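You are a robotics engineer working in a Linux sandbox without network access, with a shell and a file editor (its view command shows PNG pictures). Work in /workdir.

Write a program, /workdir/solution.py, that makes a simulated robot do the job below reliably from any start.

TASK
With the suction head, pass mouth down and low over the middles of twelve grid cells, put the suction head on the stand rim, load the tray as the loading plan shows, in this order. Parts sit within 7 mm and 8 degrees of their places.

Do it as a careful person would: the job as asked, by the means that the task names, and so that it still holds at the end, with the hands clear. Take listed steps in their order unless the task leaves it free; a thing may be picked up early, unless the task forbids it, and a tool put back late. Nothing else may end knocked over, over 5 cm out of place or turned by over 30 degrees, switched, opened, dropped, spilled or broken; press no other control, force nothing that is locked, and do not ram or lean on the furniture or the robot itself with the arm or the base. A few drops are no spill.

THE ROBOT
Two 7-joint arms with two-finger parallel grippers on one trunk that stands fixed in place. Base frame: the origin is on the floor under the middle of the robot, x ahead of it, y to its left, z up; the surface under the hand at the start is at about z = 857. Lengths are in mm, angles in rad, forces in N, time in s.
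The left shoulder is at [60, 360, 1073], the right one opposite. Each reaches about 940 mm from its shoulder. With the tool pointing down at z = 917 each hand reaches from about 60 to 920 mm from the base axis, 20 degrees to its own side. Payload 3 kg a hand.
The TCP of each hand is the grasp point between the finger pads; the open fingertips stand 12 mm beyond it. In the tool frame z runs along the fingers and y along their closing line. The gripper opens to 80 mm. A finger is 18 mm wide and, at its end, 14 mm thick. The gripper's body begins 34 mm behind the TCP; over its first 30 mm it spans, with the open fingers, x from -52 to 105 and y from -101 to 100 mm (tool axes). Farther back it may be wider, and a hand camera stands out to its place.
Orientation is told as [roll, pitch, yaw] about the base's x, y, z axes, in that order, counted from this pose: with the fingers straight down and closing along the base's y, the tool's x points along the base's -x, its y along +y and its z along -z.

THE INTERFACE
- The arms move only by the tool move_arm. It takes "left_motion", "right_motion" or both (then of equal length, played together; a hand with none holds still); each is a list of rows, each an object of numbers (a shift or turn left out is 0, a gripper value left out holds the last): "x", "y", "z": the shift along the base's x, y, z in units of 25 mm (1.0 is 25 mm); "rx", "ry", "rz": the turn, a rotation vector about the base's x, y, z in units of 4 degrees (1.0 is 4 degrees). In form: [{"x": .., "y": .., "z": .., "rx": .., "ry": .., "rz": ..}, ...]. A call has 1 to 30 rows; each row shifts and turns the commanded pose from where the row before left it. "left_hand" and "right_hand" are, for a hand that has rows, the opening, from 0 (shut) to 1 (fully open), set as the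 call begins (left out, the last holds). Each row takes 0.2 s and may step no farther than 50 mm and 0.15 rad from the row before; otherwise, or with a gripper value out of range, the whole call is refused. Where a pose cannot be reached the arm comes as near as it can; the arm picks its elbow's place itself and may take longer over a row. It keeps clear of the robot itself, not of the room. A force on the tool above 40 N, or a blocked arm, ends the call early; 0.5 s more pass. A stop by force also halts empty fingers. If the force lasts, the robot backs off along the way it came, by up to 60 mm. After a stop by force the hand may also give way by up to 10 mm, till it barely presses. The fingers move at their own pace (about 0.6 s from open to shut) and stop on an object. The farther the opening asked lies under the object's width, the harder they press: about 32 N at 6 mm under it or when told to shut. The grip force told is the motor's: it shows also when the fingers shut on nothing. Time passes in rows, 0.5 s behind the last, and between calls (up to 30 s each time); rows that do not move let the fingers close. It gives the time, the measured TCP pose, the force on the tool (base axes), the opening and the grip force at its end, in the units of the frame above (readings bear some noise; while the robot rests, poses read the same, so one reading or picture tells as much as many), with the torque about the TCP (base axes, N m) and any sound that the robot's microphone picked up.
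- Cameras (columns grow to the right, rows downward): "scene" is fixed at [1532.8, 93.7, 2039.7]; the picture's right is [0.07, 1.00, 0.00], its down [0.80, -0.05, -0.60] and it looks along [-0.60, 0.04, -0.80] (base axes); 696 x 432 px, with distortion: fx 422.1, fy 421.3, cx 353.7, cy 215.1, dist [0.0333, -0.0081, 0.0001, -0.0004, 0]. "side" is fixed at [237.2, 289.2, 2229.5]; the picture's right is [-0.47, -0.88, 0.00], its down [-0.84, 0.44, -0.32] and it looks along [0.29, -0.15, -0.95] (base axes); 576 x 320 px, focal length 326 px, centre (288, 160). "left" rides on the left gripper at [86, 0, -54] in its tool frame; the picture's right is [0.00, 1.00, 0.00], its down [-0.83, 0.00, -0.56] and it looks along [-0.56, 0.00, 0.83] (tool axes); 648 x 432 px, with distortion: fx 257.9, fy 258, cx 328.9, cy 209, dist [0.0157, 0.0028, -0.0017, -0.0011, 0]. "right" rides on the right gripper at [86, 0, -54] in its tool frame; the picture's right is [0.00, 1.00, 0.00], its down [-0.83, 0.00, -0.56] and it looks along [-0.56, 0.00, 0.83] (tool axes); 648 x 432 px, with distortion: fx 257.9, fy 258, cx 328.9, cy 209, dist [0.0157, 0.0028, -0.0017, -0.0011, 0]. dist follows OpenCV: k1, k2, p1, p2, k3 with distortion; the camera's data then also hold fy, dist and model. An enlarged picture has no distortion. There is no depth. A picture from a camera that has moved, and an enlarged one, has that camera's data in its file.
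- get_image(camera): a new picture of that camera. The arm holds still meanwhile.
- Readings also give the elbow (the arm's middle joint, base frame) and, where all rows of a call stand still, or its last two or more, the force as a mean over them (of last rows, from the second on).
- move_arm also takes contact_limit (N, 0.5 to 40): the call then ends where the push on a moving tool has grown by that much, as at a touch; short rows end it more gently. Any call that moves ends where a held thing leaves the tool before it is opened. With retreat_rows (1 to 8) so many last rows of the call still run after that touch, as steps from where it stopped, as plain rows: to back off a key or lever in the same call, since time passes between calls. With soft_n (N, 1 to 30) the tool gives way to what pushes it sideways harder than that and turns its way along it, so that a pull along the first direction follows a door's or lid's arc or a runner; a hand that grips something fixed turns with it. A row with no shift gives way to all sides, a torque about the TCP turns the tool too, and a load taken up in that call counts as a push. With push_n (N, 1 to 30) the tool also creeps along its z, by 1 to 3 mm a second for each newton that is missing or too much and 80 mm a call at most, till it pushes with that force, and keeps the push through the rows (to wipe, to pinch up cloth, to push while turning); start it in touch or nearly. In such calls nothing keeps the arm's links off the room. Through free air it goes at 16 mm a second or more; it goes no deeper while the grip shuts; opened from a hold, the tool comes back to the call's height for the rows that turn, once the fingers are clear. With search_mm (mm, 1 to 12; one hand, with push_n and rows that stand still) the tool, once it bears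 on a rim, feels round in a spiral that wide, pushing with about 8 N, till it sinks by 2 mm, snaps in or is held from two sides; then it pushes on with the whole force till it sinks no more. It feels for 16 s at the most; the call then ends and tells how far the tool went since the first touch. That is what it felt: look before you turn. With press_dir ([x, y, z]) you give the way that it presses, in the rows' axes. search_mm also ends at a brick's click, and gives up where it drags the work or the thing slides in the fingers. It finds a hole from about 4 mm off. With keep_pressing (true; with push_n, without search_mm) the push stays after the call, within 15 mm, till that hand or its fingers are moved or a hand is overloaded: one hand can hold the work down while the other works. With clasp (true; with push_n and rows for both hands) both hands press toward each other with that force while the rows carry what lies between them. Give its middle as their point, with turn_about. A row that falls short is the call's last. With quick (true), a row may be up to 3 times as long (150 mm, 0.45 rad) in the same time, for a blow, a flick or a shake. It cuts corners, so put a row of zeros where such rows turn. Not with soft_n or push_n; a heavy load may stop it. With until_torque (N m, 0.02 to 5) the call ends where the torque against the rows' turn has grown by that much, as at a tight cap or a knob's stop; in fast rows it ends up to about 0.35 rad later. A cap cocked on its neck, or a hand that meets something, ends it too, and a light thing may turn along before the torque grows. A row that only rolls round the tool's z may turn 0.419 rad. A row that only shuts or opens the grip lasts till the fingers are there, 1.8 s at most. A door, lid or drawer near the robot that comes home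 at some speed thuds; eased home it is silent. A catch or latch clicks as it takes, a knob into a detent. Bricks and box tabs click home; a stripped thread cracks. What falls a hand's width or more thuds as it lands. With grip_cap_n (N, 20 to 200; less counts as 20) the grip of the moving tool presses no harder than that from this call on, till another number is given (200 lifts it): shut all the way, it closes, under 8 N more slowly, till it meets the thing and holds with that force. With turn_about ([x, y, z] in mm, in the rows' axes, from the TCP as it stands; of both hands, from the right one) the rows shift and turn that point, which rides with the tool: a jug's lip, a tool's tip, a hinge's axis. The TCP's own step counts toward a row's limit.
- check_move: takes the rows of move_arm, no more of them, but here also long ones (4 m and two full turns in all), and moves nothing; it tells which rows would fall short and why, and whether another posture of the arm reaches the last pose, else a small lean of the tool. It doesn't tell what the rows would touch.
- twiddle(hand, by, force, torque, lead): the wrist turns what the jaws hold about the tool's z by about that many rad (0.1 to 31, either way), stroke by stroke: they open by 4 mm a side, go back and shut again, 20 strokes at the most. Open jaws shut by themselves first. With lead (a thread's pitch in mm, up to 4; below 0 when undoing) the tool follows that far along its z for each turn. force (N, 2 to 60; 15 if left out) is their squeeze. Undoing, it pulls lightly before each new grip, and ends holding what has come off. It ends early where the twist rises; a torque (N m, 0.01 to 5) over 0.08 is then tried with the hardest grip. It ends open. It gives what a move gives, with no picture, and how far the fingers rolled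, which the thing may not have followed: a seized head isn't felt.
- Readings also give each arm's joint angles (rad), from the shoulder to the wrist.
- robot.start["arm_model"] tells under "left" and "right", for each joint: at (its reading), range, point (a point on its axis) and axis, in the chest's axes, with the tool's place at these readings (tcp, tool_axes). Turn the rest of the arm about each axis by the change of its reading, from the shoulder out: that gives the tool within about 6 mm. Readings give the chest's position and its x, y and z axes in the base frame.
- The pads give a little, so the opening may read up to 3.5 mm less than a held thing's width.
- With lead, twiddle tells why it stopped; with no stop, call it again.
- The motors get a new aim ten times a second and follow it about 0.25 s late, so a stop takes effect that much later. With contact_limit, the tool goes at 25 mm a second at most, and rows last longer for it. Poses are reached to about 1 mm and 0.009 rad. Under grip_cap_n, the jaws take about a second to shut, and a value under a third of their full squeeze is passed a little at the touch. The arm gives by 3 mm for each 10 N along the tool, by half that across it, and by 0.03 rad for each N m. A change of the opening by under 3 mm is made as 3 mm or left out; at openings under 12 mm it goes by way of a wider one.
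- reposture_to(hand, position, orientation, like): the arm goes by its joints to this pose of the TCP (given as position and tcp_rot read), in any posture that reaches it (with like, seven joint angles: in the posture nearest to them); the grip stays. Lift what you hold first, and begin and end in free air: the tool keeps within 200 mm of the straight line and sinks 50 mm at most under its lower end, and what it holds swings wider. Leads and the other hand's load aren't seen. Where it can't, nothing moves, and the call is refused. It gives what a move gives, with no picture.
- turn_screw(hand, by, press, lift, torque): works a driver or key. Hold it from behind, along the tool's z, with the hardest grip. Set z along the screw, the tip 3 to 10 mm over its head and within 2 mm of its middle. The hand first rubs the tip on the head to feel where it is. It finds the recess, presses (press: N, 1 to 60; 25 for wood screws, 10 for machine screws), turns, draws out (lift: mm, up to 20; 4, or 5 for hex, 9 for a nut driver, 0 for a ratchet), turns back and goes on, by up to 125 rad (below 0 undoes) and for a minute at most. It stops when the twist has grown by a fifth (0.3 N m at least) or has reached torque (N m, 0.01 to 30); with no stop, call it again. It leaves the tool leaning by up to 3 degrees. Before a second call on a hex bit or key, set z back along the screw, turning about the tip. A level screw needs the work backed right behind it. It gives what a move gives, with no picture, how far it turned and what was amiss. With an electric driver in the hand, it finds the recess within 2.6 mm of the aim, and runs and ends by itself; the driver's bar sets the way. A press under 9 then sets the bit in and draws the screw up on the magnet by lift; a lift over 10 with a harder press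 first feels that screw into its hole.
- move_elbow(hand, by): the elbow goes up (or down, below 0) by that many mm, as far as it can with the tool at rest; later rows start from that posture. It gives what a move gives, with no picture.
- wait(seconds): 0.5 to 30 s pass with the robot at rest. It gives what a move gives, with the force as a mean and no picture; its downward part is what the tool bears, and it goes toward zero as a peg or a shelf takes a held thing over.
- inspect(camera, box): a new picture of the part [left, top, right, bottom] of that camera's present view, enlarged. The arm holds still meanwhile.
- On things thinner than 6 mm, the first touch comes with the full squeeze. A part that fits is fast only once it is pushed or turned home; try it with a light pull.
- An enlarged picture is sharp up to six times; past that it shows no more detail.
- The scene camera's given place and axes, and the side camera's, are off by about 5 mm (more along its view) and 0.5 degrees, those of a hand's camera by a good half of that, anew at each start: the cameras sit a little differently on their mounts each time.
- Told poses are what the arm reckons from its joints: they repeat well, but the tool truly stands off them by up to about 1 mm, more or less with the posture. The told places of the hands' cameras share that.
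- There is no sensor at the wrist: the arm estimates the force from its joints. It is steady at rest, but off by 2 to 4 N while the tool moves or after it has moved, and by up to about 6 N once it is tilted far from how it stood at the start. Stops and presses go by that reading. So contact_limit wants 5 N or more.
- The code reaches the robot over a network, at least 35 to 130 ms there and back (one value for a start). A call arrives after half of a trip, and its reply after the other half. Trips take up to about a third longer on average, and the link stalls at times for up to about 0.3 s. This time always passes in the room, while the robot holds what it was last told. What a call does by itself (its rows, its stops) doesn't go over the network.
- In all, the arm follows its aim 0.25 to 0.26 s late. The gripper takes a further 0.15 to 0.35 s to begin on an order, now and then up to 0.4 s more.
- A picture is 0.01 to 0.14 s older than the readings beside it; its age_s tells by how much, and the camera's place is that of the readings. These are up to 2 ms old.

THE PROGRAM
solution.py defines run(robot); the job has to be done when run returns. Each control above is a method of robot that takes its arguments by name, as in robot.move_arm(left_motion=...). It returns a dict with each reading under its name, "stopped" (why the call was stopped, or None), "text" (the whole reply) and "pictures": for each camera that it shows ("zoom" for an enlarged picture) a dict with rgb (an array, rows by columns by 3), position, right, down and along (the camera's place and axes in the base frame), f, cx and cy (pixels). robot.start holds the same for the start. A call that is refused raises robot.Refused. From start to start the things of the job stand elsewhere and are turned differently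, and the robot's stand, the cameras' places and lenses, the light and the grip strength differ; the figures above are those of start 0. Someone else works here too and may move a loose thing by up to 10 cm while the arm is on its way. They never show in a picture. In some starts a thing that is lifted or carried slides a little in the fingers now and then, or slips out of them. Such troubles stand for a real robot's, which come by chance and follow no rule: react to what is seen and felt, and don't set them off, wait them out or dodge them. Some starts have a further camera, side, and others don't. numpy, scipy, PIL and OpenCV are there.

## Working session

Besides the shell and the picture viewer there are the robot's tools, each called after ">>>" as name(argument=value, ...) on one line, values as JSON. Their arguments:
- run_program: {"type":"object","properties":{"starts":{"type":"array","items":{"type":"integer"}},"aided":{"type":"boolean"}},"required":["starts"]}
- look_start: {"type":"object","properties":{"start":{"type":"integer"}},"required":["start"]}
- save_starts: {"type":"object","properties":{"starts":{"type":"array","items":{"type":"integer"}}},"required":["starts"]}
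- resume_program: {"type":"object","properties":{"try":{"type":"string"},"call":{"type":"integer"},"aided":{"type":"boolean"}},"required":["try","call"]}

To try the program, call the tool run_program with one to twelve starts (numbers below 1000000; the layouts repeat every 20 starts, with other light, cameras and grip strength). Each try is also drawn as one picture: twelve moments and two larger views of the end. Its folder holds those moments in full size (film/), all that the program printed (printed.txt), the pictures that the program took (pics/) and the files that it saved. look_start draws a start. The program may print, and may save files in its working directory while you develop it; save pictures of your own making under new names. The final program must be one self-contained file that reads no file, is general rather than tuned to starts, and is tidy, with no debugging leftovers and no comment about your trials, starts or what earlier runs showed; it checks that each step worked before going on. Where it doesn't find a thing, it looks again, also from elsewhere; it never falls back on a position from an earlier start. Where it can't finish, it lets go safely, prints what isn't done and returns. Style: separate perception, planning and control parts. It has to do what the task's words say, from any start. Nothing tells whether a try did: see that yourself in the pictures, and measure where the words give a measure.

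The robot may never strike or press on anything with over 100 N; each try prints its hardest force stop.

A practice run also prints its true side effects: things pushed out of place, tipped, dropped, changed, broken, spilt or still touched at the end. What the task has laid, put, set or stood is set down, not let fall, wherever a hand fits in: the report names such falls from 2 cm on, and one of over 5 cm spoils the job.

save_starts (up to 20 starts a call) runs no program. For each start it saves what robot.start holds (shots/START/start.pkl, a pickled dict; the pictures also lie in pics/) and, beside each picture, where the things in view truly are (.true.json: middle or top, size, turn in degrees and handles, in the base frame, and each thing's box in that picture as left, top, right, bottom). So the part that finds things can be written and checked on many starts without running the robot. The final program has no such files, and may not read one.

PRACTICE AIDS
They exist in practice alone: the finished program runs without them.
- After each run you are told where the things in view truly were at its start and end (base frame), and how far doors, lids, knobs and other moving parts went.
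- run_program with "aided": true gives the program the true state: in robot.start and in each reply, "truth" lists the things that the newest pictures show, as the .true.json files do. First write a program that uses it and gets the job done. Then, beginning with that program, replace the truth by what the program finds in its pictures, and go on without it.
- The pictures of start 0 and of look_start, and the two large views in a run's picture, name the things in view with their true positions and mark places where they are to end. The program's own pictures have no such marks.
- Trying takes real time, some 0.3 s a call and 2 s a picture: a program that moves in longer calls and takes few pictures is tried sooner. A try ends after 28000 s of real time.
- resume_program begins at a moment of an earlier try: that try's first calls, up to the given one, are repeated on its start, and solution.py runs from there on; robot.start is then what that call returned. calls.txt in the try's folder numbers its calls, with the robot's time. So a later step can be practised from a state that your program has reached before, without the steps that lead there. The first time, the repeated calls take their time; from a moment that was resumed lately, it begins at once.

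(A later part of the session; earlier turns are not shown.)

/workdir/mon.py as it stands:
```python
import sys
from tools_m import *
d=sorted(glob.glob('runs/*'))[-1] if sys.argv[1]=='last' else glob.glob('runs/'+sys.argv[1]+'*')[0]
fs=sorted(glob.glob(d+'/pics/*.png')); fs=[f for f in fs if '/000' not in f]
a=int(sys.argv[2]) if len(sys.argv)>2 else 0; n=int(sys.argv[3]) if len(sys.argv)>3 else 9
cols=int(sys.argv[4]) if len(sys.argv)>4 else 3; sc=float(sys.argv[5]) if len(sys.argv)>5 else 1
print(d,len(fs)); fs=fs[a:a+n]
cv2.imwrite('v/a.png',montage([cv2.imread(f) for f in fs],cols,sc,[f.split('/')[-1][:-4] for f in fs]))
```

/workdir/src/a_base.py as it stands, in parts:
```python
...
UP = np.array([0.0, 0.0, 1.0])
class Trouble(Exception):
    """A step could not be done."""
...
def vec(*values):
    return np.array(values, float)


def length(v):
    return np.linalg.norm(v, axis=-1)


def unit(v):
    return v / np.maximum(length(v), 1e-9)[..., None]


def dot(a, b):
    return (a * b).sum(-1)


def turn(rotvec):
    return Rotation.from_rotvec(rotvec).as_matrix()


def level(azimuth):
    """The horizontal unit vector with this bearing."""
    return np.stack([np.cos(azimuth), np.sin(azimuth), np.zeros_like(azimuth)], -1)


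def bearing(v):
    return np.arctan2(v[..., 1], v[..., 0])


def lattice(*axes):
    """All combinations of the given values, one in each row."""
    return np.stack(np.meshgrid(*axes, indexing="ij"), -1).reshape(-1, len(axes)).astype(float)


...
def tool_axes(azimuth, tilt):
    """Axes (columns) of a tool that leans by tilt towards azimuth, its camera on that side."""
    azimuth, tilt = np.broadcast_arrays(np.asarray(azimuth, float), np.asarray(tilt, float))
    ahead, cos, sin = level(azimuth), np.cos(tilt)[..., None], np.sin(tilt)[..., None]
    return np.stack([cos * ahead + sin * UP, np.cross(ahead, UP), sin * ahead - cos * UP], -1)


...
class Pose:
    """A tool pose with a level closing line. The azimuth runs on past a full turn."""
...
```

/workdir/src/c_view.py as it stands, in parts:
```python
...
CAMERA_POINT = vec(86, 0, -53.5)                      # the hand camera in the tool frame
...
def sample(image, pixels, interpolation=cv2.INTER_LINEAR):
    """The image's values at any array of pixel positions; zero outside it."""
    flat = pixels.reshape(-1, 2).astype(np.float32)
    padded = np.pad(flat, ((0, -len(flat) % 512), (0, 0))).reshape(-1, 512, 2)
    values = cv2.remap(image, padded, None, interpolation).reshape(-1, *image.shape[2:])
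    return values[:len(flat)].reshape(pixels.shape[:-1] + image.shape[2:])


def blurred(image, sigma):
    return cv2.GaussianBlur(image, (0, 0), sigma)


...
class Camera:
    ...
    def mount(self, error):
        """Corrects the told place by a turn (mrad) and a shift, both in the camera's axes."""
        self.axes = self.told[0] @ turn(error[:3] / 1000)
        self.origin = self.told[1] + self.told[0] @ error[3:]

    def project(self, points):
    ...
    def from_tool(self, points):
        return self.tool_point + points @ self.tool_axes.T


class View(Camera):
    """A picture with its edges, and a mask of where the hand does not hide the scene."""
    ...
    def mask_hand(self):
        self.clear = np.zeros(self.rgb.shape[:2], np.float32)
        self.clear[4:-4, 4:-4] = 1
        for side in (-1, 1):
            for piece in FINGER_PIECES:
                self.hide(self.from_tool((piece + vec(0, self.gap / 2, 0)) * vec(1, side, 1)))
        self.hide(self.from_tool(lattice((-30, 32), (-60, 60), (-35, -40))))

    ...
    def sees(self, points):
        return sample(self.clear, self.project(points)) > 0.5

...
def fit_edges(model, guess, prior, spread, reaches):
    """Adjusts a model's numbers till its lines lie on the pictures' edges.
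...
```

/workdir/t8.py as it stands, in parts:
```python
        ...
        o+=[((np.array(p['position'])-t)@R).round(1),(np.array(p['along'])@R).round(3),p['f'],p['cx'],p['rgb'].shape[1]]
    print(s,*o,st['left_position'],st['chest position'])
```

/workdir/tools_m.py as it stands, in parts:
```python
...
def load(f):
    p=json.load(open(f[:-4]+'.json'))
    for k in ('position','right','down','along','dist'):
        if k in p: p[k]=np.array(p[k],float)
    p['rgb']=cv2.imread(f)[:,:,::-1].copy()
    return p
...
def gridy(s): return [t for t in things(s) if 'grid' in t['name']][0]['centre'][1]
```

View /workdir/v/a.png

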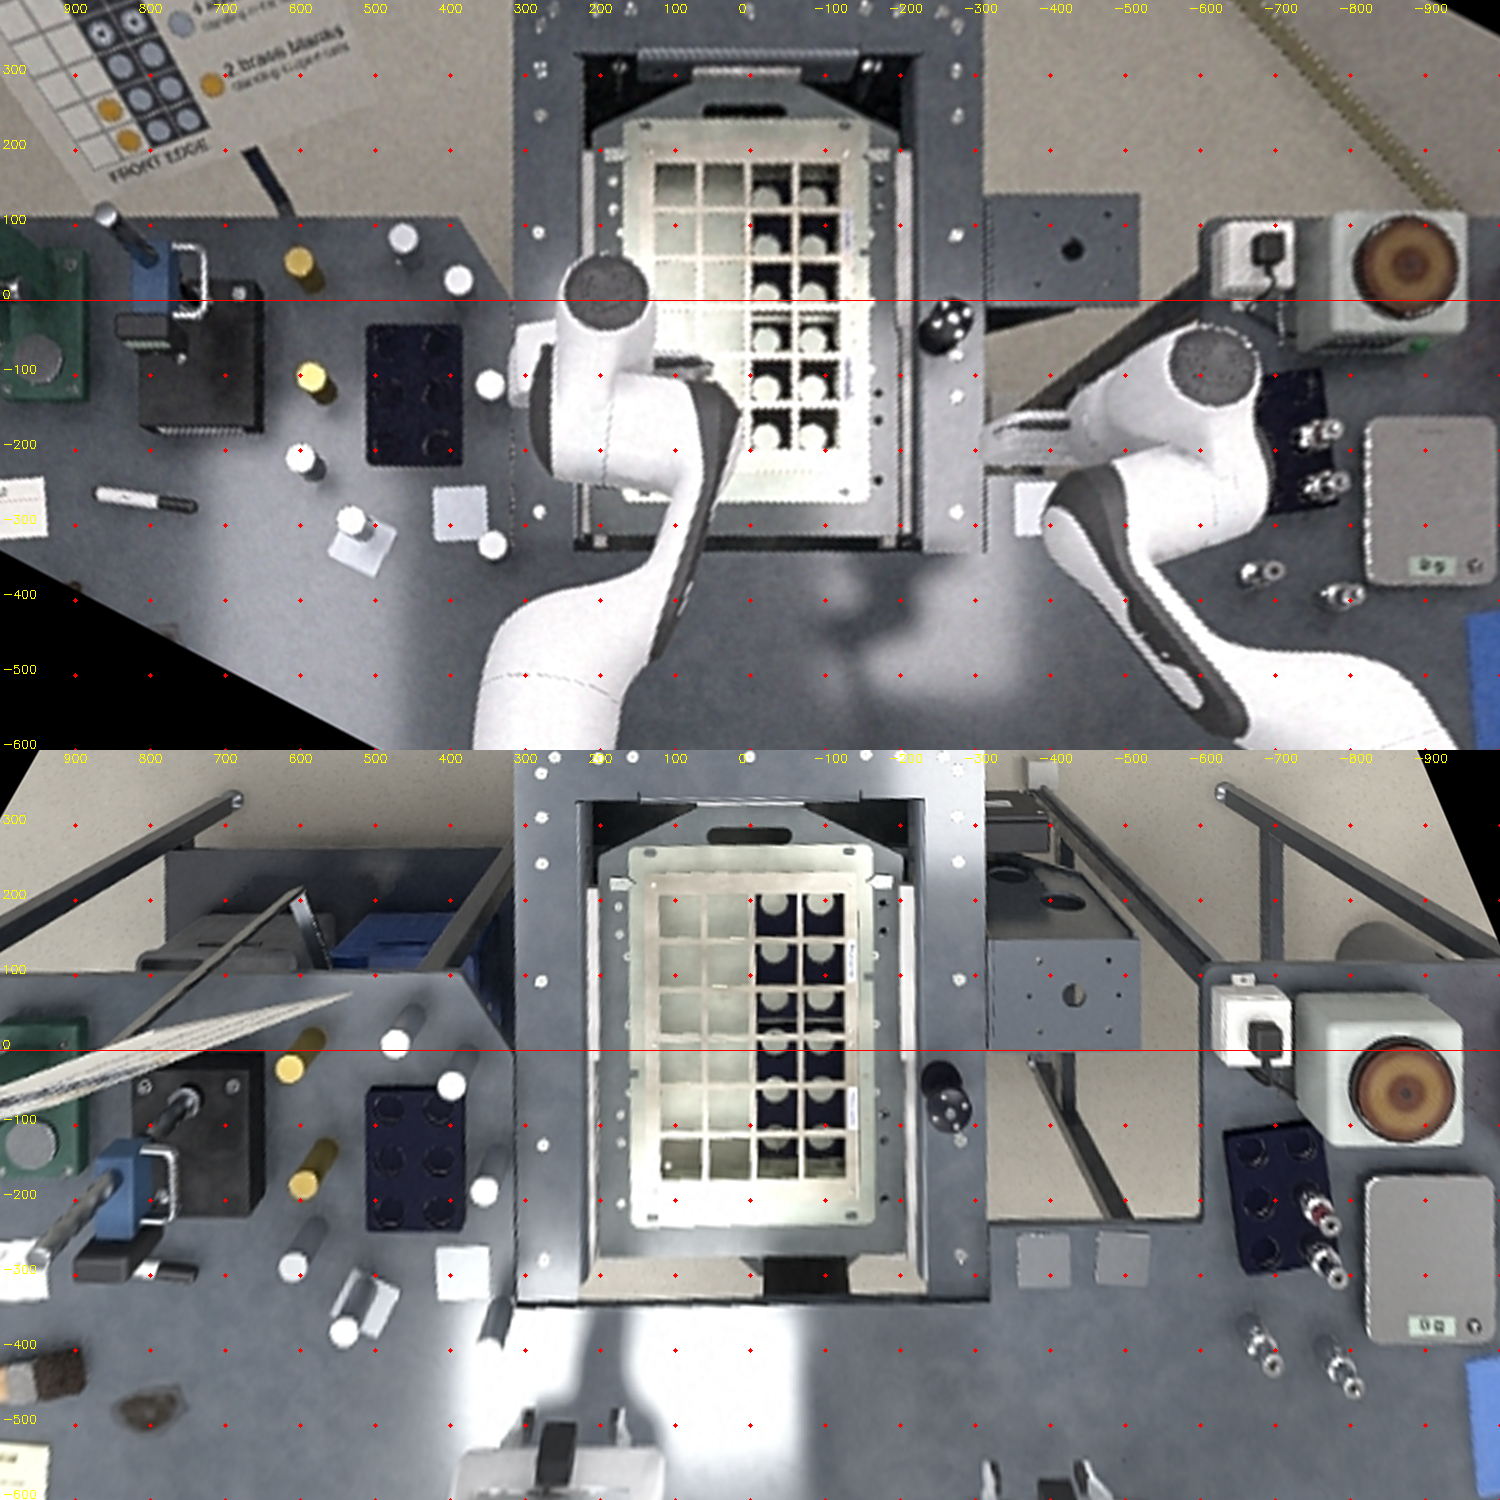

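```bash
cd /workdir && cat > src/b_station.py <<'E'
# =============================================================================
# What is known beforehand: the gripper, the parts, the tray and its station
# =============================================================================

# One finger in the tool frame, y counted from the face of its pad.
FINGER_PIECES = (lattice((-10, 10), (-1, 15.5), (-7, 11.5)),
                 np.r_[lattice((-10, 10), (7, 17), (-5,)), lattice((-12, 12), (11, 28), (-25,))],
                 lattice((-12, 12), (2, 28), (-25, -38)))
PAD_EDGES = np.array([[(8.55, 9.55, -3), (8.55, 9.4, 8)], [(6, 8.1, -5.4), (-6, 8.1, -5.4)],
                      [(8.55, 3, 10.1), (8.55, 8.5, 10.1)], [(-8.5, 3, -5.4), (-8.5, 7, -5.4)]])
FULL_GAP = 80.0


@dataclass(frozen=True)
class Shape:
    """A turned thing. Profile and rings (its sharp edges) are (radius, height over its foot)."""
    profile: tuple
    rings: tuple
    grip_width: float
    grip_depth: float
    reversible: bool = False

    @property
    def height(self):
        return self.profile[-1][1]

    @property
    def radius(self):
        return max(radius for radius, _ in self.profile)


BLANK = Shape(profile=((17.5, 0), (17.5, 59.4), (17.4, 60)), rings=((17.5, 0.5), (17.4, 59.6)),
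              grip_width=35, grip_depth=2, reversible=True)
BUSH = Shape(profile=((17.5, 0), (17.5, 36), (13, 39), (13, 57.4), (12.9, 58)),
             rings=((17.5, 0.5), (17.5, 36), (12.9, 57.6), (5, 58)), grip_width=26, grip_depth=4)
HEAD = Shape(profile=((28.5, 0), (28.5, 9), (17, 31), (15, 47.9), (28.5, 48), (28.5, 59), (28.2, 60)),
             rings=((28.5, 0), (28.5, 48), (28.3, 59.5), (6, 64.5)), grip_width=57, grip_depth=3)
SHAPES = {"aluminium blank": BLANK, "brass blank": BLANK, "bush": BUSH, "ringed bush": BUSH,
          "suction head": HEAD}


@dataclass(eq=False)
class Part:
    kind: str
    top: np.ndarray
    axis: np.ndarray

    @property
    def shape(self):
        return SHAPES[self.kind]

    @property
    def foot(self):
        return self.top - self.shape.height * self.axis

    @property
    def middle(self):
        return (self.top + self.foot) / 2

    @property
    def lean(self):
        return np.arccos(np.clip(self.axis[2], -1, 1))


# The station is drawn in the tray's frame: origin on top of the grid's middle, x away from
# the robot. Cells are (row from the front edge, column from the left).
CELLS = [(row, column) for row in range(6) for column in range(4)]
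NEST_CELLS = [cell for cell in CELLS if cell[1] >= 2]
CELL_PITCH, CELL_HALF = vec(65.84, 64.39), vec(28.7, 28.5)
HOLE_PITCH, HOLE_RADIUS = vec(67.45, 65.0), 18.6
FLOOR, NEST, RIM, BENCH, CARRIER = -45.0, -35.0, 20.0, 30.0, 43.0      # heights
# Areas are (x from, x to, y from, y to); boxes add (z from, z to).
GRID_AREA = (-224, 224, -145, 147)
WELL_AREA = (-335, 330, -230, 230)
WELL_FLOOR_AREA = (-272, 250, -230, 230)
RIM_AREAS = ((-335, 400, -315, -230), (-335, 400, 230, 315))
BENCH_AREAS = ((-560, -335, -1000, 1000), (-560, 0, 315, 1000), (0, 110, 365, 1000),
               (-560, -228, -1000, -315), (-560, 115, -1000, -600))
BLANK_AREA, BUSH_AREA = (-480, 130, 290, 720), (-540, 10, -840, -520)
HEAD_AREA = (-330, 200, -330, 150)
SPARE_AREA = (-500, -385, -520, 260)                                   # bare bench
HEAD_REST = vec(48, -273, RIM)
PLAN_BOARD = vec(215, 700, 235)
FURNITURE = np.array([(-215, 15, 635, 815, 0, 75),                     # gauge: base
                      (-170, 25, 638, 790, 125, 245),                  # gauge: dial and handle
                      (-70, 5, 680, 760, 0, 335),                      # gauge: column
                      (130, 330, 430, 940, 90, 420),                   # plan board
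                      (-130, 80, -940, -708, 0, 115),                  # deburrer
                      (-55, 90, -712, -598, 0, 95),                    # socket
                      (-395, -150, -990, -800, 0, 58)], float)         # scale


def inside(points, area, margin=0.0):
    x, y = points[..., 0], points[..., 1]
    return ((x > area[0] + margin) & (x < area[1] - margin)
            & (y > area[2] + margin) & (y < area[3] - margin))


@dataclass
class Tray:
    """Where the grid is, and how far its two loose nest plates sit off their places."""
    centre: np.ndarray
    yaw: float
    nests: np.ndarray

    @classmethod
    def from_numbers(cls, numbers):
        return cls(numbers[:3], numbers[3] / 1000, numbers[4:8].reshape(2, 2))

    @property
    def numbers(self):
        return np.r_[self.centre, self.yaw * 1000, self.nests.ravel()]

    @property
    def axes(self):
        return turn(self.yaw * UP)

    def world(self, points):
        return self.centre + points @ self.axes.T

    def local(self, points):
        return (points - self.centre) @ self.axes

    def middles(self, cells):
        rows, columns = np.array(cells).T
        return self.world(np.c_[np.c_[rows - 2.5, 1.5 - columns] * CELL_PITCH, 0 * rows])

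    def holes(self, cells):
        rows, columns = np.array(cells).T
        plates = np.c_[3 * (rows // 3) - 1.5, 0 * rows - 1] * CELL_PITCH + self.nests[rows // 3]
        within = np.c_[rows % 3 - 1, 2.5 - columns] * HOLE_PITCH
        return self.world(np.c_[plates + within, 0 * rows + FLOOR])

    def seat(self, cell):
        """Where the foot of a part belongs in this cell."""
        return self.holes([cell])[0] if cell in NEST_CELLS else self.middles([cell])[0] + FLOOR * UP

    def open_above(self, points, margin):
        """Whether the grid has an opening over these points."""
        local = self.local(points)[..., :2]
        off = (local % CELL_PITCH) - CELL_PITCH / 2
        return (abs(off) < CELL_HALF - margin).all(-1) & (abs(local) < CELL_PITCH * (3, 2)).all(-1)

E
cat > src/d_tray.py <<'E'
# =============================================================================
# Perception: the cameras' mounts and the tray
# =============================================================================

MOUNT_SPREAD = vec(6, 6, 6, 3, 3, 4)


def pad_lines(view):
    """Points and tangents on the finger pads' edges."""
    ends = np.concatenate([(PAD_EDGES + vec(0, view.gap / 2, 0)) * vec(1, side, 1) for side in (1, -1)])
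    points = np.linspace(ends[:, 0], ends[:, 1], 10, axis=1).reshape(-1, 3)
    tangents = np.repeat(unit(ends[:, 1] - ends[:, 0]), 10, 0)
    return view.from_tool(points), tangents @ view.tool_axes.T


def rough_mount(view):
    """The camera's shift on its mount, from where it sees its own fingers."""
    points, tangents = pad_lines(view)
    across = np.arange(-8, 8.1, 0.7)
    shifts = lattice(across, across, np.arange(-12, 12.1, 1.5))
    support, _ = view.support(points - (shifts @ view.axes.T)[:, None], tangents, slack=1.0)
    return np.r_[0, 0, 0, shifts[support.mean(1).argmax()]]


def floor_map(view, xs, ys, z, image):
    """The image laid out on a level plane, zero where the view does not show it."""
    pixels = view.project(lattice(xs, ys, (z,))).reshape(len(xs), len(ys), 2)
    return sample(image, pixels) * sample(view.clear, pixels)


def rough_trays(views, step=4.0):
    """Likely trays, the best first: bright bars over dark plates with bright holes."""
    xs, ys = np.arange(300, 1300, step), np.arange(-700, 700, step)
    near = lattice(np.arange(-60, 61) * step, np.arange(-60, 61) * step, (0,)).reshape(121, 121, 3)
    darkness = []
    for view in views:
        grey = blurred(view.rgb.mean(-1), 0.7)
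        darkness.append(np.clip(1.6 - grey / (0.4 * np.median(grey)), 0, 1).astype(np.float32))
    found = []
    for z in np.arange(780.0, 901, 15):
        upper, lower = (sum(floor_map(view, xs, ys, height, dark - 0.3) for view, dark in zip(views, darkness))
                        for height in (z, z + NEST - 4))
        for yaw in np.radians(np.arange(-9, 10, 3)):
            tray = Tray(np.zeros(3), yaw, np.zeros((2, 2)))
            local = tray.local(near)
            plates = inside(local, (-197, 197, -126, -2))
            bars = inside(local, (-205, 205, -135, 5)) & ~tray.open_above(near, -1)
            holes = length(near[:, :, None, :2] - tray.holes(NEST_CELLS)[:, :2]).min(-1) < 15
            around = inside(local, (-220, 220, -150, 120)) & ~inside(local, (-202, 202, -131, 3))
            score = sum(cv2.filter2D(plane, -1, kernel.astype(np.float32), borderType=cv2.BORDER_CONSTANT)
                        for plane, kernel in ((upper, 0.3 * plates - 1.3 * bars),
                                              (lower, 1.0 * plates - 2.5 * holes - 0.5 * around)))
            i, j = np.unravel_index(score.argmax(), score.shape)
            found.append((score[i, j], replace(tray, centre=vec(xs[i], ys[j], z))))
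    return [tray for _, tray in sorted(found, key=lambda pair: -pair[0])]


def tray_lines(view, tray, filled=()):
    """The edges of the bars over the nests and of the nests' empty holes, for fit_edges."""
    normals = np.repeat(level(np.arange(4) * np.pi / 2), 5, 0)
    tangents = np.cross(UP, normals)
    square = normals * np.r_[CELL_HALF, 0] + tangents * np.tile(np.linspace(-20, 20, 5), 4)[:, None]
    bars = (tray.middles(NEST_CELLS)[:, None] + square @ tray.axes.T).reshape(-1, 3)
    to_bar = np.tile(normals @ tray.axes.T, (len(NEST_CELLS), 1))
    sight = view.origin - bars
    bars_seen = (dot(sight, to_bar) > -0.15 * sight[:, 2]) & view.sees(bars)

    outward = np.tile(level(np.arange(24) * np.pi / 12), (len(NEST_CELLS), 1))
    holes = np.repeat(tray.holes(NEST_CELLS), 24, 0) + HOLE_RADIUS * outward
    near_side = dot(view.origin - holes, outward) > 0          # there the upper edge hides the lower
    holes = holes + np.outer(near_side, (NEST - 2 - FLOOR) * UP)
    sight = view.origin - holes
    at_grid = holes + sight * (tray.centre[2] - holes[:, 2:]) / sight[:, 2:]
    empty = np.repeat([cell not in filled for cell in NEST_CELLS], 24)
    holes_seen = empty & tray.open_above(at_grid, 2) & view.sees(holes) & (unit(sight)[:, 2] > 0.7)
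    return [(view, bars, np.cross(to_bar, UP), bars_seen, 1),
            (view, holes, np.cross(UP, outward), holes_seen, 1)]


def measure_tray(views, tray, filled=(), spread=(3, 3, 1, 4, 1, 1, 1, 1), reaches=(3, 1.5, 1)):
    """The tray as these views show it, and the share of its edges that were found."""
    def model(numbers):
        return [line for view in views for line in tray_lines(view, Tray.from_numbers(numbers), filled)]

    numbers, shares = fit_edges(model, tray.numbers, tray.numbers, spread, reaches)
    return Tray.from_numbers(numbers), np.mean(shares)


def find_tray(views):
    fits = [measure_tray(views, tray, spread=(20, 20, 20, 50, 1, 1, 1, 1), reaches=(8, 5, 3, 1.5))
            for tray in rough_trays(views)[:3]]
    tray, share = max(fits, key=lambda pair: pair[1])
    return tray if share > 0.45 else None


def calibrate(views, mount, tray):
    """Fits one camera's mount and the tray to views of the tray and of the fingers.
    Each view may be off a little on its own, as the arm's told pose is."""
    def model(numbers):
        lines = []
        for view, slip in zip(views, numbers[14:].reshape(-1, 3)):
            view.mount(numbers[:6])
            lines.append((view, *pad_lines(view), np.ones(80, bool), 0))
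            lines += tray_lines(view, Tray.from_numbers(numbers[6:14] + np.r_[slip, np.zeros(5)]))
        return lines

    slips = np.zeros(3 * len(views))
    spread = np.r_[MOUNT_SPREAD, 10, 10, 10, 30, 2, 2, 2, 2, slips + 0.3]
    numbers, shares = fit_edges(model, np.r_[mount, tray.numbers, slips],
                                np.r_[np.zeros(6), tray.numbers, slips], spread, (3, 2, 1, 0.7))
    pads, bars, holes = np.reshape(shares, (-1, 3)).mean(0)
    if min(pads, bars, holes) < 0.5:
        raise Trouble("the fingers and the tray do not fit the pictures")
    return numbers[:6], Tray.from_numbers(numbers[6:14])

E
cat > t11.py <<'E'
for f in ('a_base','b_station','c_view','d_tray'): exec(open(f'src/{f}.py').read())
from tools_m import load,glob,montage,gridy
import pickle,time
np.set_printoptions(precision=1,suppress=True,linewidth=200)
for h in ('left','right'):
    fs=sorted(glob.glob(f'runs/006*/pics/0*{h}.png'))[1:]
    for sel in ((0,3,6),(1,4,7),(2,5,8)):
        t=time.time()
        V=[View(load(fs[i]),np.zeros(6),80.1) for i in sel]; m=rough_mount(V[0])
        for v in V: v.mount(m); v.mask_hand()
        tr=find_tray(V); t1=time.time()
        m,tr=calibrate(V,m,tr); print(h,m,tr.numbers,round(t1-t,1),round(time.time()-t1,1))
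for s in range(20):
    st=pickle.load(open(f'shots/{s}/start.pkl','rb')); V=[]
    for h in ('left','right'):
        v=View(st['pictures'][h],np.zeros(6),st[h+'_finger_gap']); v.mount(rough_mount(v)); v.mask_hand(); V.append(v)
    r=rough_trays(V)[0]; tr,sh=measure_tray(V,r,spread=(20, 20, 20, 50, 1, 1, 1, 1), reaches=(8, 5, 3, 1.5))
    print(s,r.numbers[:4]-[802,gridy(s),840,0],tr.numbers-[802,gridy(s),840,0,0,0,0,0],round(sh,2))
E
python3 t11.py
```

```text
left [ 5.8  2.  -3.9  1.1 -2.9 -6.1] [801.9 101.  839.1   2.    0.    1.2  -0.7   1.2] 5.6 3.7
left [ 5.1  0.5 -4.8  1.2 -3.  -6.1] [801.7 100.9 838.9   2.2  -0.    1.4  -0.8   1.5] 5.4 2.5
left [ 6.1  1.3 -3.5  1.2 -2.9 -6.1] [801.7 101.  839.4   1.9   0.1   1.3  -1.4   1.3] 4.7 3.5
right [ 0.1 -6.1  3.7  0.6  1.7  1.2] [803.6  97.9 839.7  -0.3   0.2   1.4  -0.5   1.4] 5.7 2.7
right [-0.5 -4.7  2.6  0.4  1.7  1.3] [803.7  97.8 839.8   0.9   0.1   1.5  -0.6   1.3] 4.9 3.6
right [ 0.7 -4.9  2.8  0.4  1.8  1.2] [803.5  97.8 840.1   0.7   0.2   1.6  -1.2   1.4] 6.9 2.5
0 [-2. -2.  0.  0.] [ 0.5 -2.2 -0.  -1.5 -0.1  2.2  0.   0. ] 0.87
1 [-2. -2.  0.  0.] [ 2.5 -3.1 -1.2 -3.2  0.1  1.8 -3.   0.6] 0.88
2 [-2.  2.  0.  0.] [-0.6  0.   0.4 -0.7  1.5  2.1 -1.8  1.1] 0.82
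3 [-2.  1.  0.  0.] [ 0.5 -0.9 -2.  -0.6  0.5  2.  -1.4  1.1] 0.85
4 [-2. -3.  0.  0.] [-1.6 -4.8  0.9 -5.9  0.9  1.8 -2.2  1.1] 0.83
5 [-2. -2.  0.  0.] [ 2.7 -4.6 -2.7 -6.2 -0.2  1.7  0.   1.2] 0.85
6 [2. 1. 0. 0.] [ 3.2  0.6 -1.8  3.9 -0.7  1.4 -1.6  1.3] 0.81
7 [ 2. -1.  0.  0.] [ 1.7 -2.9  0.3 -0.6 -0.2  1.5 -0.8  0.6] 0.91
8 [-2. -2.  0.  0.] [-2.1 -2.9  2.4 -2.5  0.7  1.4 -1.7  1.1] 0.86
9 [-2. -1.  0.  0.] [ 0.3 -3.1 -2.7  0.2 -0.9  1.5 -2.1  1.4] 0.7
10 [-2.  0.  0.  0.] [ 1.8 -1.5 -2.1  1.6  0.3  2.6  0.   0. ] 0.69
11 [-2. -1.  0.  0.] [ 2.3 -2.5 -2.2  2.8 -2.2  2.8 -0.1  1.8] 0.76
12 [-2. -1.  0.  0.] [ 2.1 -3.7 -0.9 -6.9  1.1  2.4 -0.3  0.8] 0.71
13 [-2. -2.  0.  0.] [-2.7 -2.7  3.  -0.9  0.9  1.9 -2.4  1.4] 0.88
14 [-6. -1.  0.  0.] [-3.9 -3.4  2.5  5.6 -0.2  0.8 -3.7  1. ] 0.85
15 [-2.  4.  0.  0.] [ 0.9  0.3  1.  -1.4  0.1  2.1 -0.7  0.1] 0.72
16 [-2.  1.  0.  0.] [ 1.  -2.   1.7 -6.9  0.3  1.8 -3.2  0.8] 0.49
17 [-2. -1.  0.  0.] [-0.2 -2.1  0.2 -0.2  1.2  2.1 -0.3  1.2] 0.84
18 [-6.  2.  0.  0.] [-2.6 -0.5  0.7 -1.6  0.4  1.8 -2.5  1.4] 0.69
19 [ 2. -2.  0.  0.] [ 2.8 -3.2  0.5 -0.2 -0.7  0.9 -4.3  0.7] 0.77
```

```bash
cd /workdir && cat > src/g_motion.py <<'E'
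# =============================================================================
# Planning: reach, clearance and paths
# =============================================================================

SWINGS = np.arange(-0.3, 4.65, 0.1)     # turns of the hand from straight out that the wrist allows
BLOCKED = 1e4
TIPS = lattice((-9, 9), (0, 14), (12, -5))
HAND = np.r_[lattice((-22, 0, 22), np.linspace(-101, 101, 9), (-35,), (3,)),
             lattice((-30, 30), np.linspace(-101, 101, 7), (-52, -100), (4,)),
             lattice((-52,), (-18, 18), (-47, -80), (3,)),                  # bracket
             lattice((68, 105), (-18, 18), (-38, -72), (3,)),               # camera
             [(0, 0, -130, 55), (0, 0, -207, 62)]]                          # x, y, z, radius


class Limb:
    """The reach and bulk of one arm, with its elbow up."""
    UPPER, FORE, FORE_BEND, HUB, OFFSET = 326.6, 392.8, 0.212, 207.0, 88.0

    def __init__(self, side, shoulder):
        self.side, self.shoulder = side, shoulder

    def azimuth(self, points, swings):
        return bearing(points - self.shoulder) + self.side * swings

    def swing(self, pose):
        return self.side * (pose.azimuth - bearing(pose.point - self.shoulder))

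    def posture(self, points, axes, gap):
        """The strain of the posture (0 at ease, 1 at a joint's limit) and balls round the arm."""
        along = axes[..., 2]
        hub = points - self.HUB * along
        out = level(bearing(hub - self.shoulder))
        across = np.cross(UP, out)
        wrist = hub + self.OFFSET * unit(np.cross(across, along))
        span = length(wrist - self.shoulder)
        corner = np.arccos(np.clip((span ** 2 + self.FORE ** 2 - self.UPPER ** 2) / (2 * span * self.FORE), -1, 1))
        drop = corner - np.arcsin((wrist[..., 2] - self.shoulder[2]) / span)
        bend = np.arctan2(-along[..., 2], dot(along, out)) - drop - self.FORE_BEND
        strain = np.max([(span - 660) / 57.5, (370 - span) / 100, (-0.15 - bend) / 0.33, 0 * span], 0)
        to_elbow = np.sin(drop)[..., None] * UP - np.cos(drop)[..., None] * out
        forearm = [wrist + 45 * across, wrist - 45 * across, wrist + 110 * to_elbow, wrist + 220 * to_elbow]
        tips = np.concatenate([(TIPS + vec(0, gap / 2, 0)) * vec(1, side, 1) for side in (1, -1)])
        hand = points[..., None, :] + np.r_[tips, HAND[:, :3]] @ np.swapaxes(axes, -1, -2)
        radii = np.r_[np.zeros(len(tips)), HAND[:, 3], 58, 58, 70, 65]
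        return strain, np.concatenate([hand, np.stack(forearm, -2)], -2), radii


def ground(local, margin=0.0):
    """The height of the station under points of the tray's frame, at its highest nearby."""
    height = np.where(inside(local, WELL_AREA, margin), 8.0, RIM)
    height[inside(local, GRID_AREA, margin)] = 0
    height[~inside(local, (-335, 400, -315, 315), margin)] = BENCH
    return height


def clearance(tray, parts, balls, radii):
    """The least distances of each set of balls from loose things, from furniture and from the ground."""
    local = tray.local(balls)
    over_ground = (local[..., 2] - radii - ground(local)).min(-1)
    from_furniture = from_parts = np.full(over_ground.shape, 99.0)
    for box in FURNITURE:
        outside = np.maximum(box[0::2] - local, local - box[1::2])
        from_furniture = np.minimum(from_furniture, (length(np.maximum(outside, 0)) - radii - 1).min(-1))
    for part in parts:
        off = balls - part.middle
        height = off @ part.axis
        radial = np.sqrt(np.maximum(dot(off, off) - height ** 2, 0)) - part.shape.radius - 2
        distance = np.hypot(np.maximum(radial, 0), np.maximum(abs(height) - part.shape.height / 2, 0))
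        from_parts = np.minimum(from_parts, (distance - radii - 0.5).min(-1))
    return from_parts, from_furniture, over_ground


def pose_costs(limb, tray, parts, points, azimuths, tilts, gap):
    """What it costs to hold the hand at each of these poses; BLOCKED where it cannot be."""
    axes = tool_axes(azimuths, tilts)
    points = np.broadcast_to(points, axes.shape[:-1])
    strain, balls, radii = limb.posture(points, axes, gap)
    swing = limb.side * (azimuths - bearing(points - limb.shoulder))
    cost = 2 * strain ** 2 + 0.4 * abs(swing) ** 0.8
    blocked = (strain > 1) | (swing < SWINGS[0] - 0.1) | (swing > SWINGS[-1] + 0.1)
    if tray is not None:
        from_parts, from_furniture, over_ground = clearance(tray, parts, balls, radii)
        cost += 4 * np.exp(-abs(from_parts) / 4) + 6 * np.exp(-abs(from_furniture) / 15)
        blocked |= (from_parts < 0) | (from_furniture < 0) | (over_ground < 0)
    return np.where(blocked, BLOCKED, cost)


def cheapest_path(costs, start, goal):
    """The cheapest chain of neighbouring entries of a table, as rows of indices."""
    index = np.arange(costs.size).reshape(costs.shape)
    pairs = [(index[:-1], index[1:], 1), (index[:, :-1], index[:, 1:], 1),
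             (index[:-1, :-1], index[1:, 1:], 1.4), (index[:-1, 1:], index[1:, :-1], 1.4)]
    a, b = (np.concatenate([pair[k].ravel() for pair in pairs]) for k in (0, 1))
    steps = np.concatenate([np.full(pair[0].size, pair[2]) for pair in pairs])
    graph = sparse.csr_matrix((steps * (costs.flat[a] + costs.flat[b]), (a, b)), (costs.size,) * 2)
    _, towards = dijkstra(graph, directed=False, indices=index[goal], return_predecessors=True)
    chain = [index[start]]
    while chain[-1] != index[goal]:
        chain.append(towards[chain[-1]])
    return np.c_[np.unravel_index(chain, costs.shape)]


def smoothed(values, sigma):
    """Rounds the corners of a sequence and keeps its ends."""
    pad = int(4 * sigma) + 1
    padded = np.pad(np.asarray(values, float), ((pad, pad), (0, 0)), "reflect", reflect_type="odd")
    return ndimage.gaussian_filter1d(padded, sigma, axis=0)[pad:-pad]


def interpolate(at, knots, values):
    return np.stack([np.interp(at, knots, column) for column in np.transpose(values)], -1)


def evenly(corners, step):
    """Rows at even steps along a chain of rows whose first three entries are a point."""
    corners = np.array(corners)
    way = np.r_[0, np.cumsum(length(np.diff(corners[:, :3], axis=0)) + 1)]
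    return interpolate(np.linspace(0, way[-1], int(way[-1] / step) + 2), way, corners)


def steer(limb, tray, parts, track, start, goal, gap):
    """Turns the hand along a track of (x, y, z, tilt) so that it stays in reach and clear.
    Gives rows of (x, y, z, tilt, azimuth), or None."""
    azimuths = limb.azimuth(track[:, None, :3], SWINGS)
    costs = pose_costs(limb, tray, parts, track[:, None, :3], azimuths, track[:, 3:], gap)
    ends = [(row, int(abs(SWINGS - limb.swing(pose)).argmin())) for row, pose in ((0, start), (len(track) - 1, goal))]
    costs[ends[0]] = costs[ends[1]] = 0
    chain = cheapest_path(costs + 2, *ends)
    if costs[tuple(chain.T)].max() >= BLOCKED:
        return None
    path = np.c_[track[chain[:, 0]], azimuths[tuple(chain.T)]]
    path = np.r_[[np.r_[track[0], start.azimuth]], path[1:-1], [np.r_[track[-1], goal.azimuth]]]
    return smoothed(path, 0.8)


def plan_travel(limb, tray, parts, start, goal, gap):
    """A path for the empty hand: up, across and down."""
    base = tray.centre[2] if tray else min(start.point[2], goal.point[2]) - 140
    for rise in (140, 200, 300, 400):
        z = max(base + rise, min(start.point[2], goal.point[2]))
        if length((start.point - goal.point)[:2]) < 110 and rise == 140:
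            z = max(base + 115, min(start.point[2], goal.point[2]))
        corners = [np.r_[pose.point[:2], max(pose.point[2], z) if lifted else pose.point[2], pose.tilt]
                   for pose, lifted in ((start, False), (start, True), (goal, True), (goal, False))]
        path = steer(limb, tray, parts, evenly(corners, 20), start, goal, gap)
        if path is not None:
            return path
    raise Trouble("no clear way for the hand")


def plan_views(limb, tray, parts, eye, tilts=(0.55, 0.4, 0.7, 0.2), swing=0.0):
    """Poses, the best first, that put the camera at the eye, about this far swung."""
    swings, tilt = lattice(SWINGS, tilts).T
    azimuths = limb.azimuth(eye, swings)
    points = eye - tool_axes(azimuths, tilt) @ CAMERA_POINT
    costs = pose_costs(limb, tray, parts, points, azimuths, tilt, FULL_GAP)
    costs += 3 * abs(tilt - tilts[0]) + abs(swings - swing)
    return [Pose(points[k], azimuths[k], tilt[k]) for k in np.argsort(costs) if costs[k] < BLOCKED]

E
cat > src/i_arm.py <<'E'
# =============================================================================
# Control: one arm
# =============================================================================

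class Dropped(Trouble):
    """The held thing has left the fingers."""


class Arm:
    ROW_TURN = 0.12

    def __init__(self, robot, name):
        self.robot, self.name = robot, name
        start = robot.start
        shoulder = start["chest position"] + start["arm_model"][name]["point"][0] @ np.array(start["chest axes"])
        self.limb = Limb(1 if name == "left" else -1, shoulder)
        self.mount = np.zeros(6)
        self.tray = None             # where this arm's own readings put the tray
        self.held = None             # the held part, in the tool frame
        self.bias = np.zeros(3)      # from the told tool point to the one in the camera's data
        self.note(start, self.limb.side * np.pi)

    def note(self, reading, azimuth):
        self.reading = reading
        self.gap = reading[f"{self.name}_finger_gap"]
        axes = Rotation.from_euler("xyz", reading[f"{self.name}_tcp_rot"]).as_matrix() * vec(-1, 1, -1)
        self.set_pose(reading[f"{self.name}_position"] + self.bias, axes, azimuth)

    def set_pose(self, point, axes, near_azimuth):
        turned = bearing(np.cross(UP, axes[:, 1])) - near_azimuth
        azimuth = near_azimuth + (turned + np.pi) % (2 * np.pi) - np.pi
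        self.axes = axes
        self.pose = Pose(point, azimuth, np.arctan2(axes[:, 2] @ level(azimuth), -axes[2, 2]))

    def view_of(self, picture):
        view = View(picture, self.mount, self.gap)
        self.bias = self.bias + view.tool_point - self.pose.point
        self.set_pose(view.tool_point, view.tool_axes, self.pose.azimuth)
        return view

    def look(self):
        return self.view_of(self.robot.get_image(camera=self.name)["pictures"][self.name])

    def look_closer(self, view, points):
        """An enlarged picture of the part of the view that shows these points."""
        pixels = view.project(points)
        size = vec(*view.rgb.shape[1::-1])
        half = size * np.clip(((np.ptp(pixels, axis=0) + 16) / size).max(), 1 / 6, 1) / 2
        middle = np.clip((pixels.min(0) + pixels.max(0)) / 2, half, size - half)
        box = [int(edge) for edge in np.r_[middle - half, middle + half]]
        return self.view_of(self.robot.inspect(camera=self.name, box=box)["pictures"]["zoom"])

    def send(self, rows, azimuth, **options):
        """Plays rows; tells whether they ran to their end."""
        reply = self.robot.move_arm(**{f"{self.name}_motion": rows}, **options)
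        self.note(reply, azimuth)
        if self.held and ("left the tool" in str(reply["stopped"]) or self.gap < self.held.shape.grip_width - 7):
            raise Dropped(f"the {self.held.kind} slipped out")
        return not reply["stopped"]

    def follow(self, path, step=45.0, **options):
        """Follows rows of (x, y, z, tilt, azimuth) at step mm a row, easing in and out."""
        path = np.r_[[np.r_[self.pose.point, self.pose.tilt, self.pose.azimuth]], path]
        moves = np.diff(path, axis=0)
        way = np.r_[0, np.cumsum(np.maximum(length(moves[:, :3]) / step, length(moves[:, 3:]) / self.ROW_TURN) + 1e-6)]
        cuts = np.linspace(0, way[-1], int(way[-1] / 22) + 2)
        for begin, end in zip(cuts, cuts[1:]):
            count = int(end - begin) + 3
            pace = np.minimum(np.minimum(np.arange(count), np.arange(count)[::-1]) * 0.4 + 0.3, 1)
            stations = interpolate(begin + (end - begin) * np.cumsum(pace) / pace.sum(), way, path)
            points = np.r_[[self.pose.point], stations[:, :3]]
            axes = np.r_[[self.axes], tool_axes(stations[:, 4], stations[:, 3])]
            turns = Rotation.from_matrix(axes[1:] @ np.swapaxes(axes[:-1], 1, 2)).as_rotvec(degrees=True)
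            rows = [dict(zip(("x", "y", "z", "rx", "ry", "rz"), row))
                    for row in np.c_[np.diff(points, axis=0) / 25, turns / 4].tolist()]
            if not self.send(rows + [{}] * (2 if end == cuts[-1] else 0), stations[:, 4].mean(), **options):
                return False
            if length(self.pose.point - points[-1]) > 12:
                return False
        return True

    def go(self, pose, step=45.0, **options):
        return self.follow([np.r_[pose.point, pose.tilt, pose.azimuth]], step, **options)

    def run_path(self, path, step=45.0):
        """Follows a path through free air, and makes sure of getting to its end."""
        if not self.follow(path, step):
            raise Trouble(f"the {self.name} arm was held up on its way")
        if length(self.pose.point - path[-1, :3]) > 2.5:
            self.follow(path[-1:], step)

    def open_to(self, gap):
        self.held = None
        self.send([{}] * 4, self.pose.azimuth, **{f"{self.name}_hand": float(min(gap / FULL_GAP, 1))})

    def shut(self):
        self.send([{}] * 6, self.pose.azimuth, **{f"{self.name}_hand": 0.0})

E
cat > survey_body.py <<'E'
import pickle
def run(robot):
    log=[]
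    class Rec:
        start=robot.start
        def __getattr__(s,n):
            f=getattr(robot,n)
            def g(**k):
                r=f(**k); s.last=r; return r
            return g
    rb=Rec()
    arms={n:Arm(rb,n) for n in ('left','right')}
    def keep(tag,a,v=None):
        r=rb.last; p=list(r['pictures'].values())[0]
        log.append(dict(tag=tag,arm=a.name,gap=a.gap,mount=a.mount.copy(),truth=r.get('truth'),q=a.reading[a.name+'_joint angles'],elbow=a.reading[a.name+'_elbow'],pose=np.r_[a.pose.point,a.pose.tilt,a.pose.azimuth],t=a.reading['time_s']))
    first={}
    for n,a in arms.items():
        a.mount=rough_mount(View(robot.start['pictures'][n],a.mount,a.gap))
        first[n]=a.view_of(robot.start['pictures'][n])
    tray=find_tray(list(first.values()))
    def travel(a,g): a.run_path(plan_travel(a.limb,tray,[],a.pose,g,a.gap))
    def see(a,eye,tag,**k):
        P=plan_views(a.limb,tray,[],tray.world(vec(*eye)),**k)
        if not P: print('no view',tag,eye); return None
        travel(a,P[0]); v=a.look(); keep(tag,a); return v
    def park(a):
        p=a.limb.shoulder+vec(370,a.limb.side*230,110); travel(a,Pose(p,a.limb.azimuth(p,2.2),0.3))
    park(arms['left'])
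    for n in ('right','left'):
        a=arms[n]; V=[]
        for eye,sw in (((-170,-65,330),3.0),((-130,-130,260),1.3),((-80,-60,230),0.0)):
            e=tray.world(vec(*eye)); o=(e-a.limb.shoulder)*[1,1,0]; e=e-unit(o)*max(0,length(o)-(870-75*sw))
            V.append(see(a,tray.local(e),'cal',swing=sw))
        a.mount,a.tray=calibrate([v for v in V if v],a.mount,tray); print(n,a.mount.round(1),a.tray.numbers.round(1))
        if n=='right':
            for eye in ((-40,-270,300),(-200,-330,300)): see(a,eye,'head')
            for eye in ((-380,-600,330),(-300,-740,330),(-160,-620,330)): see(a,eye,'bush')
            park(a)
        else:
            for eye in ((-60,330,350),(-60,500,350),(-270,600,350),(-300,380,350)): see(a,eye,'blank')
            b=tray.world(PLAN_BOARD); e=tray.world(vec(-130,470,400))
            for tilt in (1.2,):
                az=bearing(b-e); p=e-tool_axes(az,tilt+.3)@CAMERA_POINT
                p=tray.world(vec(-130,450,320)); az=a.limb.azimuth(p,3.14); az=bearing(b-p)+np.pi
                travel(a,Pose(p,az,-0.7)); v=a.look(); keep('plan',a)
                a.look_closer(v,b+lattice((-60,60),(-200,200),(-130,170))); keep('planzoom',a)
    pickle.dump(dict(log=log,trays={n:a.tray.numbers for n,a in arms.items()},mounts={n:a.mount for n,a in arms.items()}),open('log.pkl','wb'))
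    print('t',a.reading['time_s'])
E
cat src/a_base.py src/b_station.py src/c_view.py src/d_tray.py src/g_motion.py src/i_arm.py survey_body.py > solution.py; python3 -c "import solution"
```

```text
(no output)
```

>>> run_program(starts=[4], aided=true)

```text
start 4: the program ran to its end; ended at 79 s after 36 calls; force stops 0; side effects: none; picture: runs/012_start4/film.png
truly, at the start (base frame, mm): suction head middle [793.0, -19.0, 870.0], turned 171.0 degrees; steel cell grid middle [802.0, 151.0, 817.0], turned -90.0 degrees; stand rim top [850.0, -122.0, 860.0], turned -90.0 degrees; aluminium blank middle [471.0, 625.0, 903.0], turned 101.0 degrees; aluminium blank middle [814.0, 681.0, 900.0], turned 53.0 degrees; aluminium blank middle [717.0, 480.0, 900.0], turned -121.0 degrees; aluminium blank middle [837.0, 578.0, 900.0], turned -128.0 degrees; aluminium blank middle [462.0, 503.0, 903.0], turned -162.0 degrees; aluminium blank middle [670.0, 707.0, 900.0], turned -99.0 degrees; brass blank middle [586.0, 490.0, 900.0], turned 151.0 degrees; brass blank middle [787.0, 493.0, 900.0], turned 90.0 degrees; machined bush middle [348.0, -479.0, 899.0], turned -46.0 degrees; machined bush middle [563.0, -497.0, 902.0], turned -96.0 degrees; machined bush middle [444.0, -516.0, 899.0], turned -132.0 degrees; square cover plate middle [522.0, -235.0, 871.0], turned -89.0 degrees; vent button middle [795.0, 13.0, 866.0], slid to -0.0 (shut 0.0, open 3.0)
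truly, at the end (base frame, mm): suction head middle [793.0, -19.0, 870.0], turned 171.0 degrees; steel cell grid middle [802.0, 151.0, 817.0], turned -90.0 degrees; stand rim top [850.0, -122.0, 860.0], turned -90.0 degrees; aluminium blank middle [471.0, 625.0, 903.0], turned 101.0 degrees; aluminium blank middle [814.0, 681.0, 900.0], turned 53.0 degrees; aluminium blank middle [717.0, 480.0, 900.0], turned -121.0 degrees; aluminium blank middle [837.0, 578.0, 900.0], turned -128.0 degrees; aluminium blank middle [462.0, 503.0, 903.0], turned -162.0 degrees; aluminium blank middle [670.0, 707.0, 900.0], turned -99.0 degrees; brass blank middle [586.0, 490.0, 900.0], turned 151.0 degrees; brass blank middle [787.0, 493.0, 900.0], turned 90.0 degrees; machined bush middle [348.0, -479.0, 899.0], turned -46.0 degrees; machined bush middle [563.0, -497.0, 902.0], turned -96.0 degrees; machined bush middle [444.0, -516.0, 899.0], turned -132.0 degrees; blank carrier middle [670.0, 595.0, 876.0], turned -90.0 degrees; gauge carriage middle [723.0, 868.0, 1031.0], slid to 0.0 (shut 0.0, open 85.0)
truly, parts that move: vent button slides from 0 (shut) to 3 (open) mm: -0 at the start, -0 to -0 on the way, -0 at the end; gauge carriage slides from 0 (shut) to 85 (open) mm: 0 at the start, 0 to 0 on the way, 0 at the end; gauge power key slides from 0 (shut) to 2 (open) mm: -0 at the start, -0 to -0 on the way, -0 at the end
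right [-0.6  4.5 -3.1  2.5  0.8 -8.2] [ 8.011e+02  1.488e+02  8.381e+02 -2.800e+00  1.000e-01  1.400e+00
 -9.000e-01  1.300e+00]
left [-2.4  6.6 -2.2  1.1 -0.3 -0.3] [ 8.021e+02  1.482e+02  8.406e+02 -1.500e+00  3.000e-01  1.300e+00
 -5.000e-01  1.200e+00]
t 78.3
```

```bash
cd /workdir && python3 mon.py last 0 20 4 0.6; ls runs/012_start4; python3 -c "
import pickle,numpy as np
np.set_printoptions(precision=2,suppress=True,linewidth=200)
for l in pickle.load(open('runs/012_start4/log.pkl','rb'))['log']: print(l['tag'],l['arm'],l['pose'],l['q'],l['elbow'],l['t'])"
```

```text
runs/012_start4 17
calls.txt
film
film.png
log.pkl
pics
printed.txt
solution.py
cal right [ 554.35   78.53 1080.23    0.55   -1.24] [0.658, 0.559, 0.297, 1.278, -0.6, 1.662, -0.918] [230.1, -197.9, 1299.1] 12.7
cal right [ 635.53   47.86 1010.06    0.55   -0.75] [0.501, 0.545, 0.3, 1.522, -0.771, 1.183, -1.302] [251.0, -227.0, 1302.1] 15.4
cal right [682.79  60.94 980.92   0.55   0.59] [0.042, 0.618, 0.599, 1.738, -0.726, 0.393, -2.669] [296.0, -304.1, 1291.1] 19.4
head right [ 715.14 -137.82 1049.89    0.55    0.33] [-0.375, 0.339, 0.721, 1.972, -0.48, 0.396, -2.819] [231.8, -368.9, 1350.9] 24.3
head right [ 555.66 -196.78 1050.1     0.55    0.32] [-0.328, -0.271, 0.698, 2.562, 0.515, 0.267, -3.524] [55.1, -302.1, 1394.1] 26.9
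bush right [ 420.96 -405.8  1080.14    0.55   -1.65] [-1.033, -1.042, 1.019, 2.613, 0.318, 1.136, -1.894] [-8.0, -108.9, 1270.0] 31.9
bush right [ 444.28 -564.64 1087.83    0.4    -0.49] [-0.813, -0.564, 0.332, 2.677, 0.307, 0.623, -3.363] [9.1, -267.2, 1381.9] 35.5
bush right [ 592.16 -464.11 1080.44    0.55   -0.19] [-0.679, -0.236, 0.503, 2.477, 0.29, 0.339, -3.355] [82.0, -327.1, 1397.0] 37.8
cal left [ 630.48   35.96 1080.49    0.55    1.54] [0.461, 0.576, 0.279, 1.244, -0.567, 1.71, -0.845] [263.2, 233.0, 1294.9] 48.1
cal left [ 636.23  -14.76 1010.94    0.55    0.79] [0.405, 0.492, 0.36, 1.613, -0.792, 1.168, -1.265] [249.0, 248.0, 1315.1] 51.2
cal left [679.06 103.87 980.03   0.56  -0.39] [-0.23, 0.384, 0.586, 2.084, -0.691, 0.218, -2.63] [248.1, 357.0, 1339.9] 54.7
blank left [ 697.07  469.05 1100.1     0.55    0.17] [-0.84, 0.08, 0.674, 2.115, -0.115, 0.419, -3.067] [158.0, 392.1, 1383.1] 61.8
blank left [ 701.73  628.86 1099.91    0.55    0.4 ] [-0.894, 0.23, 0.517, 1.929, -0.216, 0.468, -2.993] [180.9, 445.1, 1363.9] 64.2
blank left [ 498.57  718.97 1100.22    0.55    0.69] [-1.038, -0.178, 0.356, 2.389, 0.131, 0.368, -3.232] [94.9, 363.1, 1398.0] 66.7
blank left [ 448.57  507.88 1108.78    0.39    0.36] [-0.756, -0.681, 0.38, 2.688, 0.386, 0.73, -3.426] [-20.1, 241.8, 1366.8] 69.3
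plan left [ 672.56  596.1  1160.83   -0.69    3.76] [-0.958, 0.016, 0.593, 2.065, -0.424, 0.419, 0.578] [140.1, 394.0, 1387.9] 78.3
planzoom left [ 672.56  596.1  1160.84   -0.69    3.76] [-0.958, 0.016, 0.593, 2.065, -0.424, 0.419, 0.578] [140.1, 394.0, 1387.9] 78.3
```

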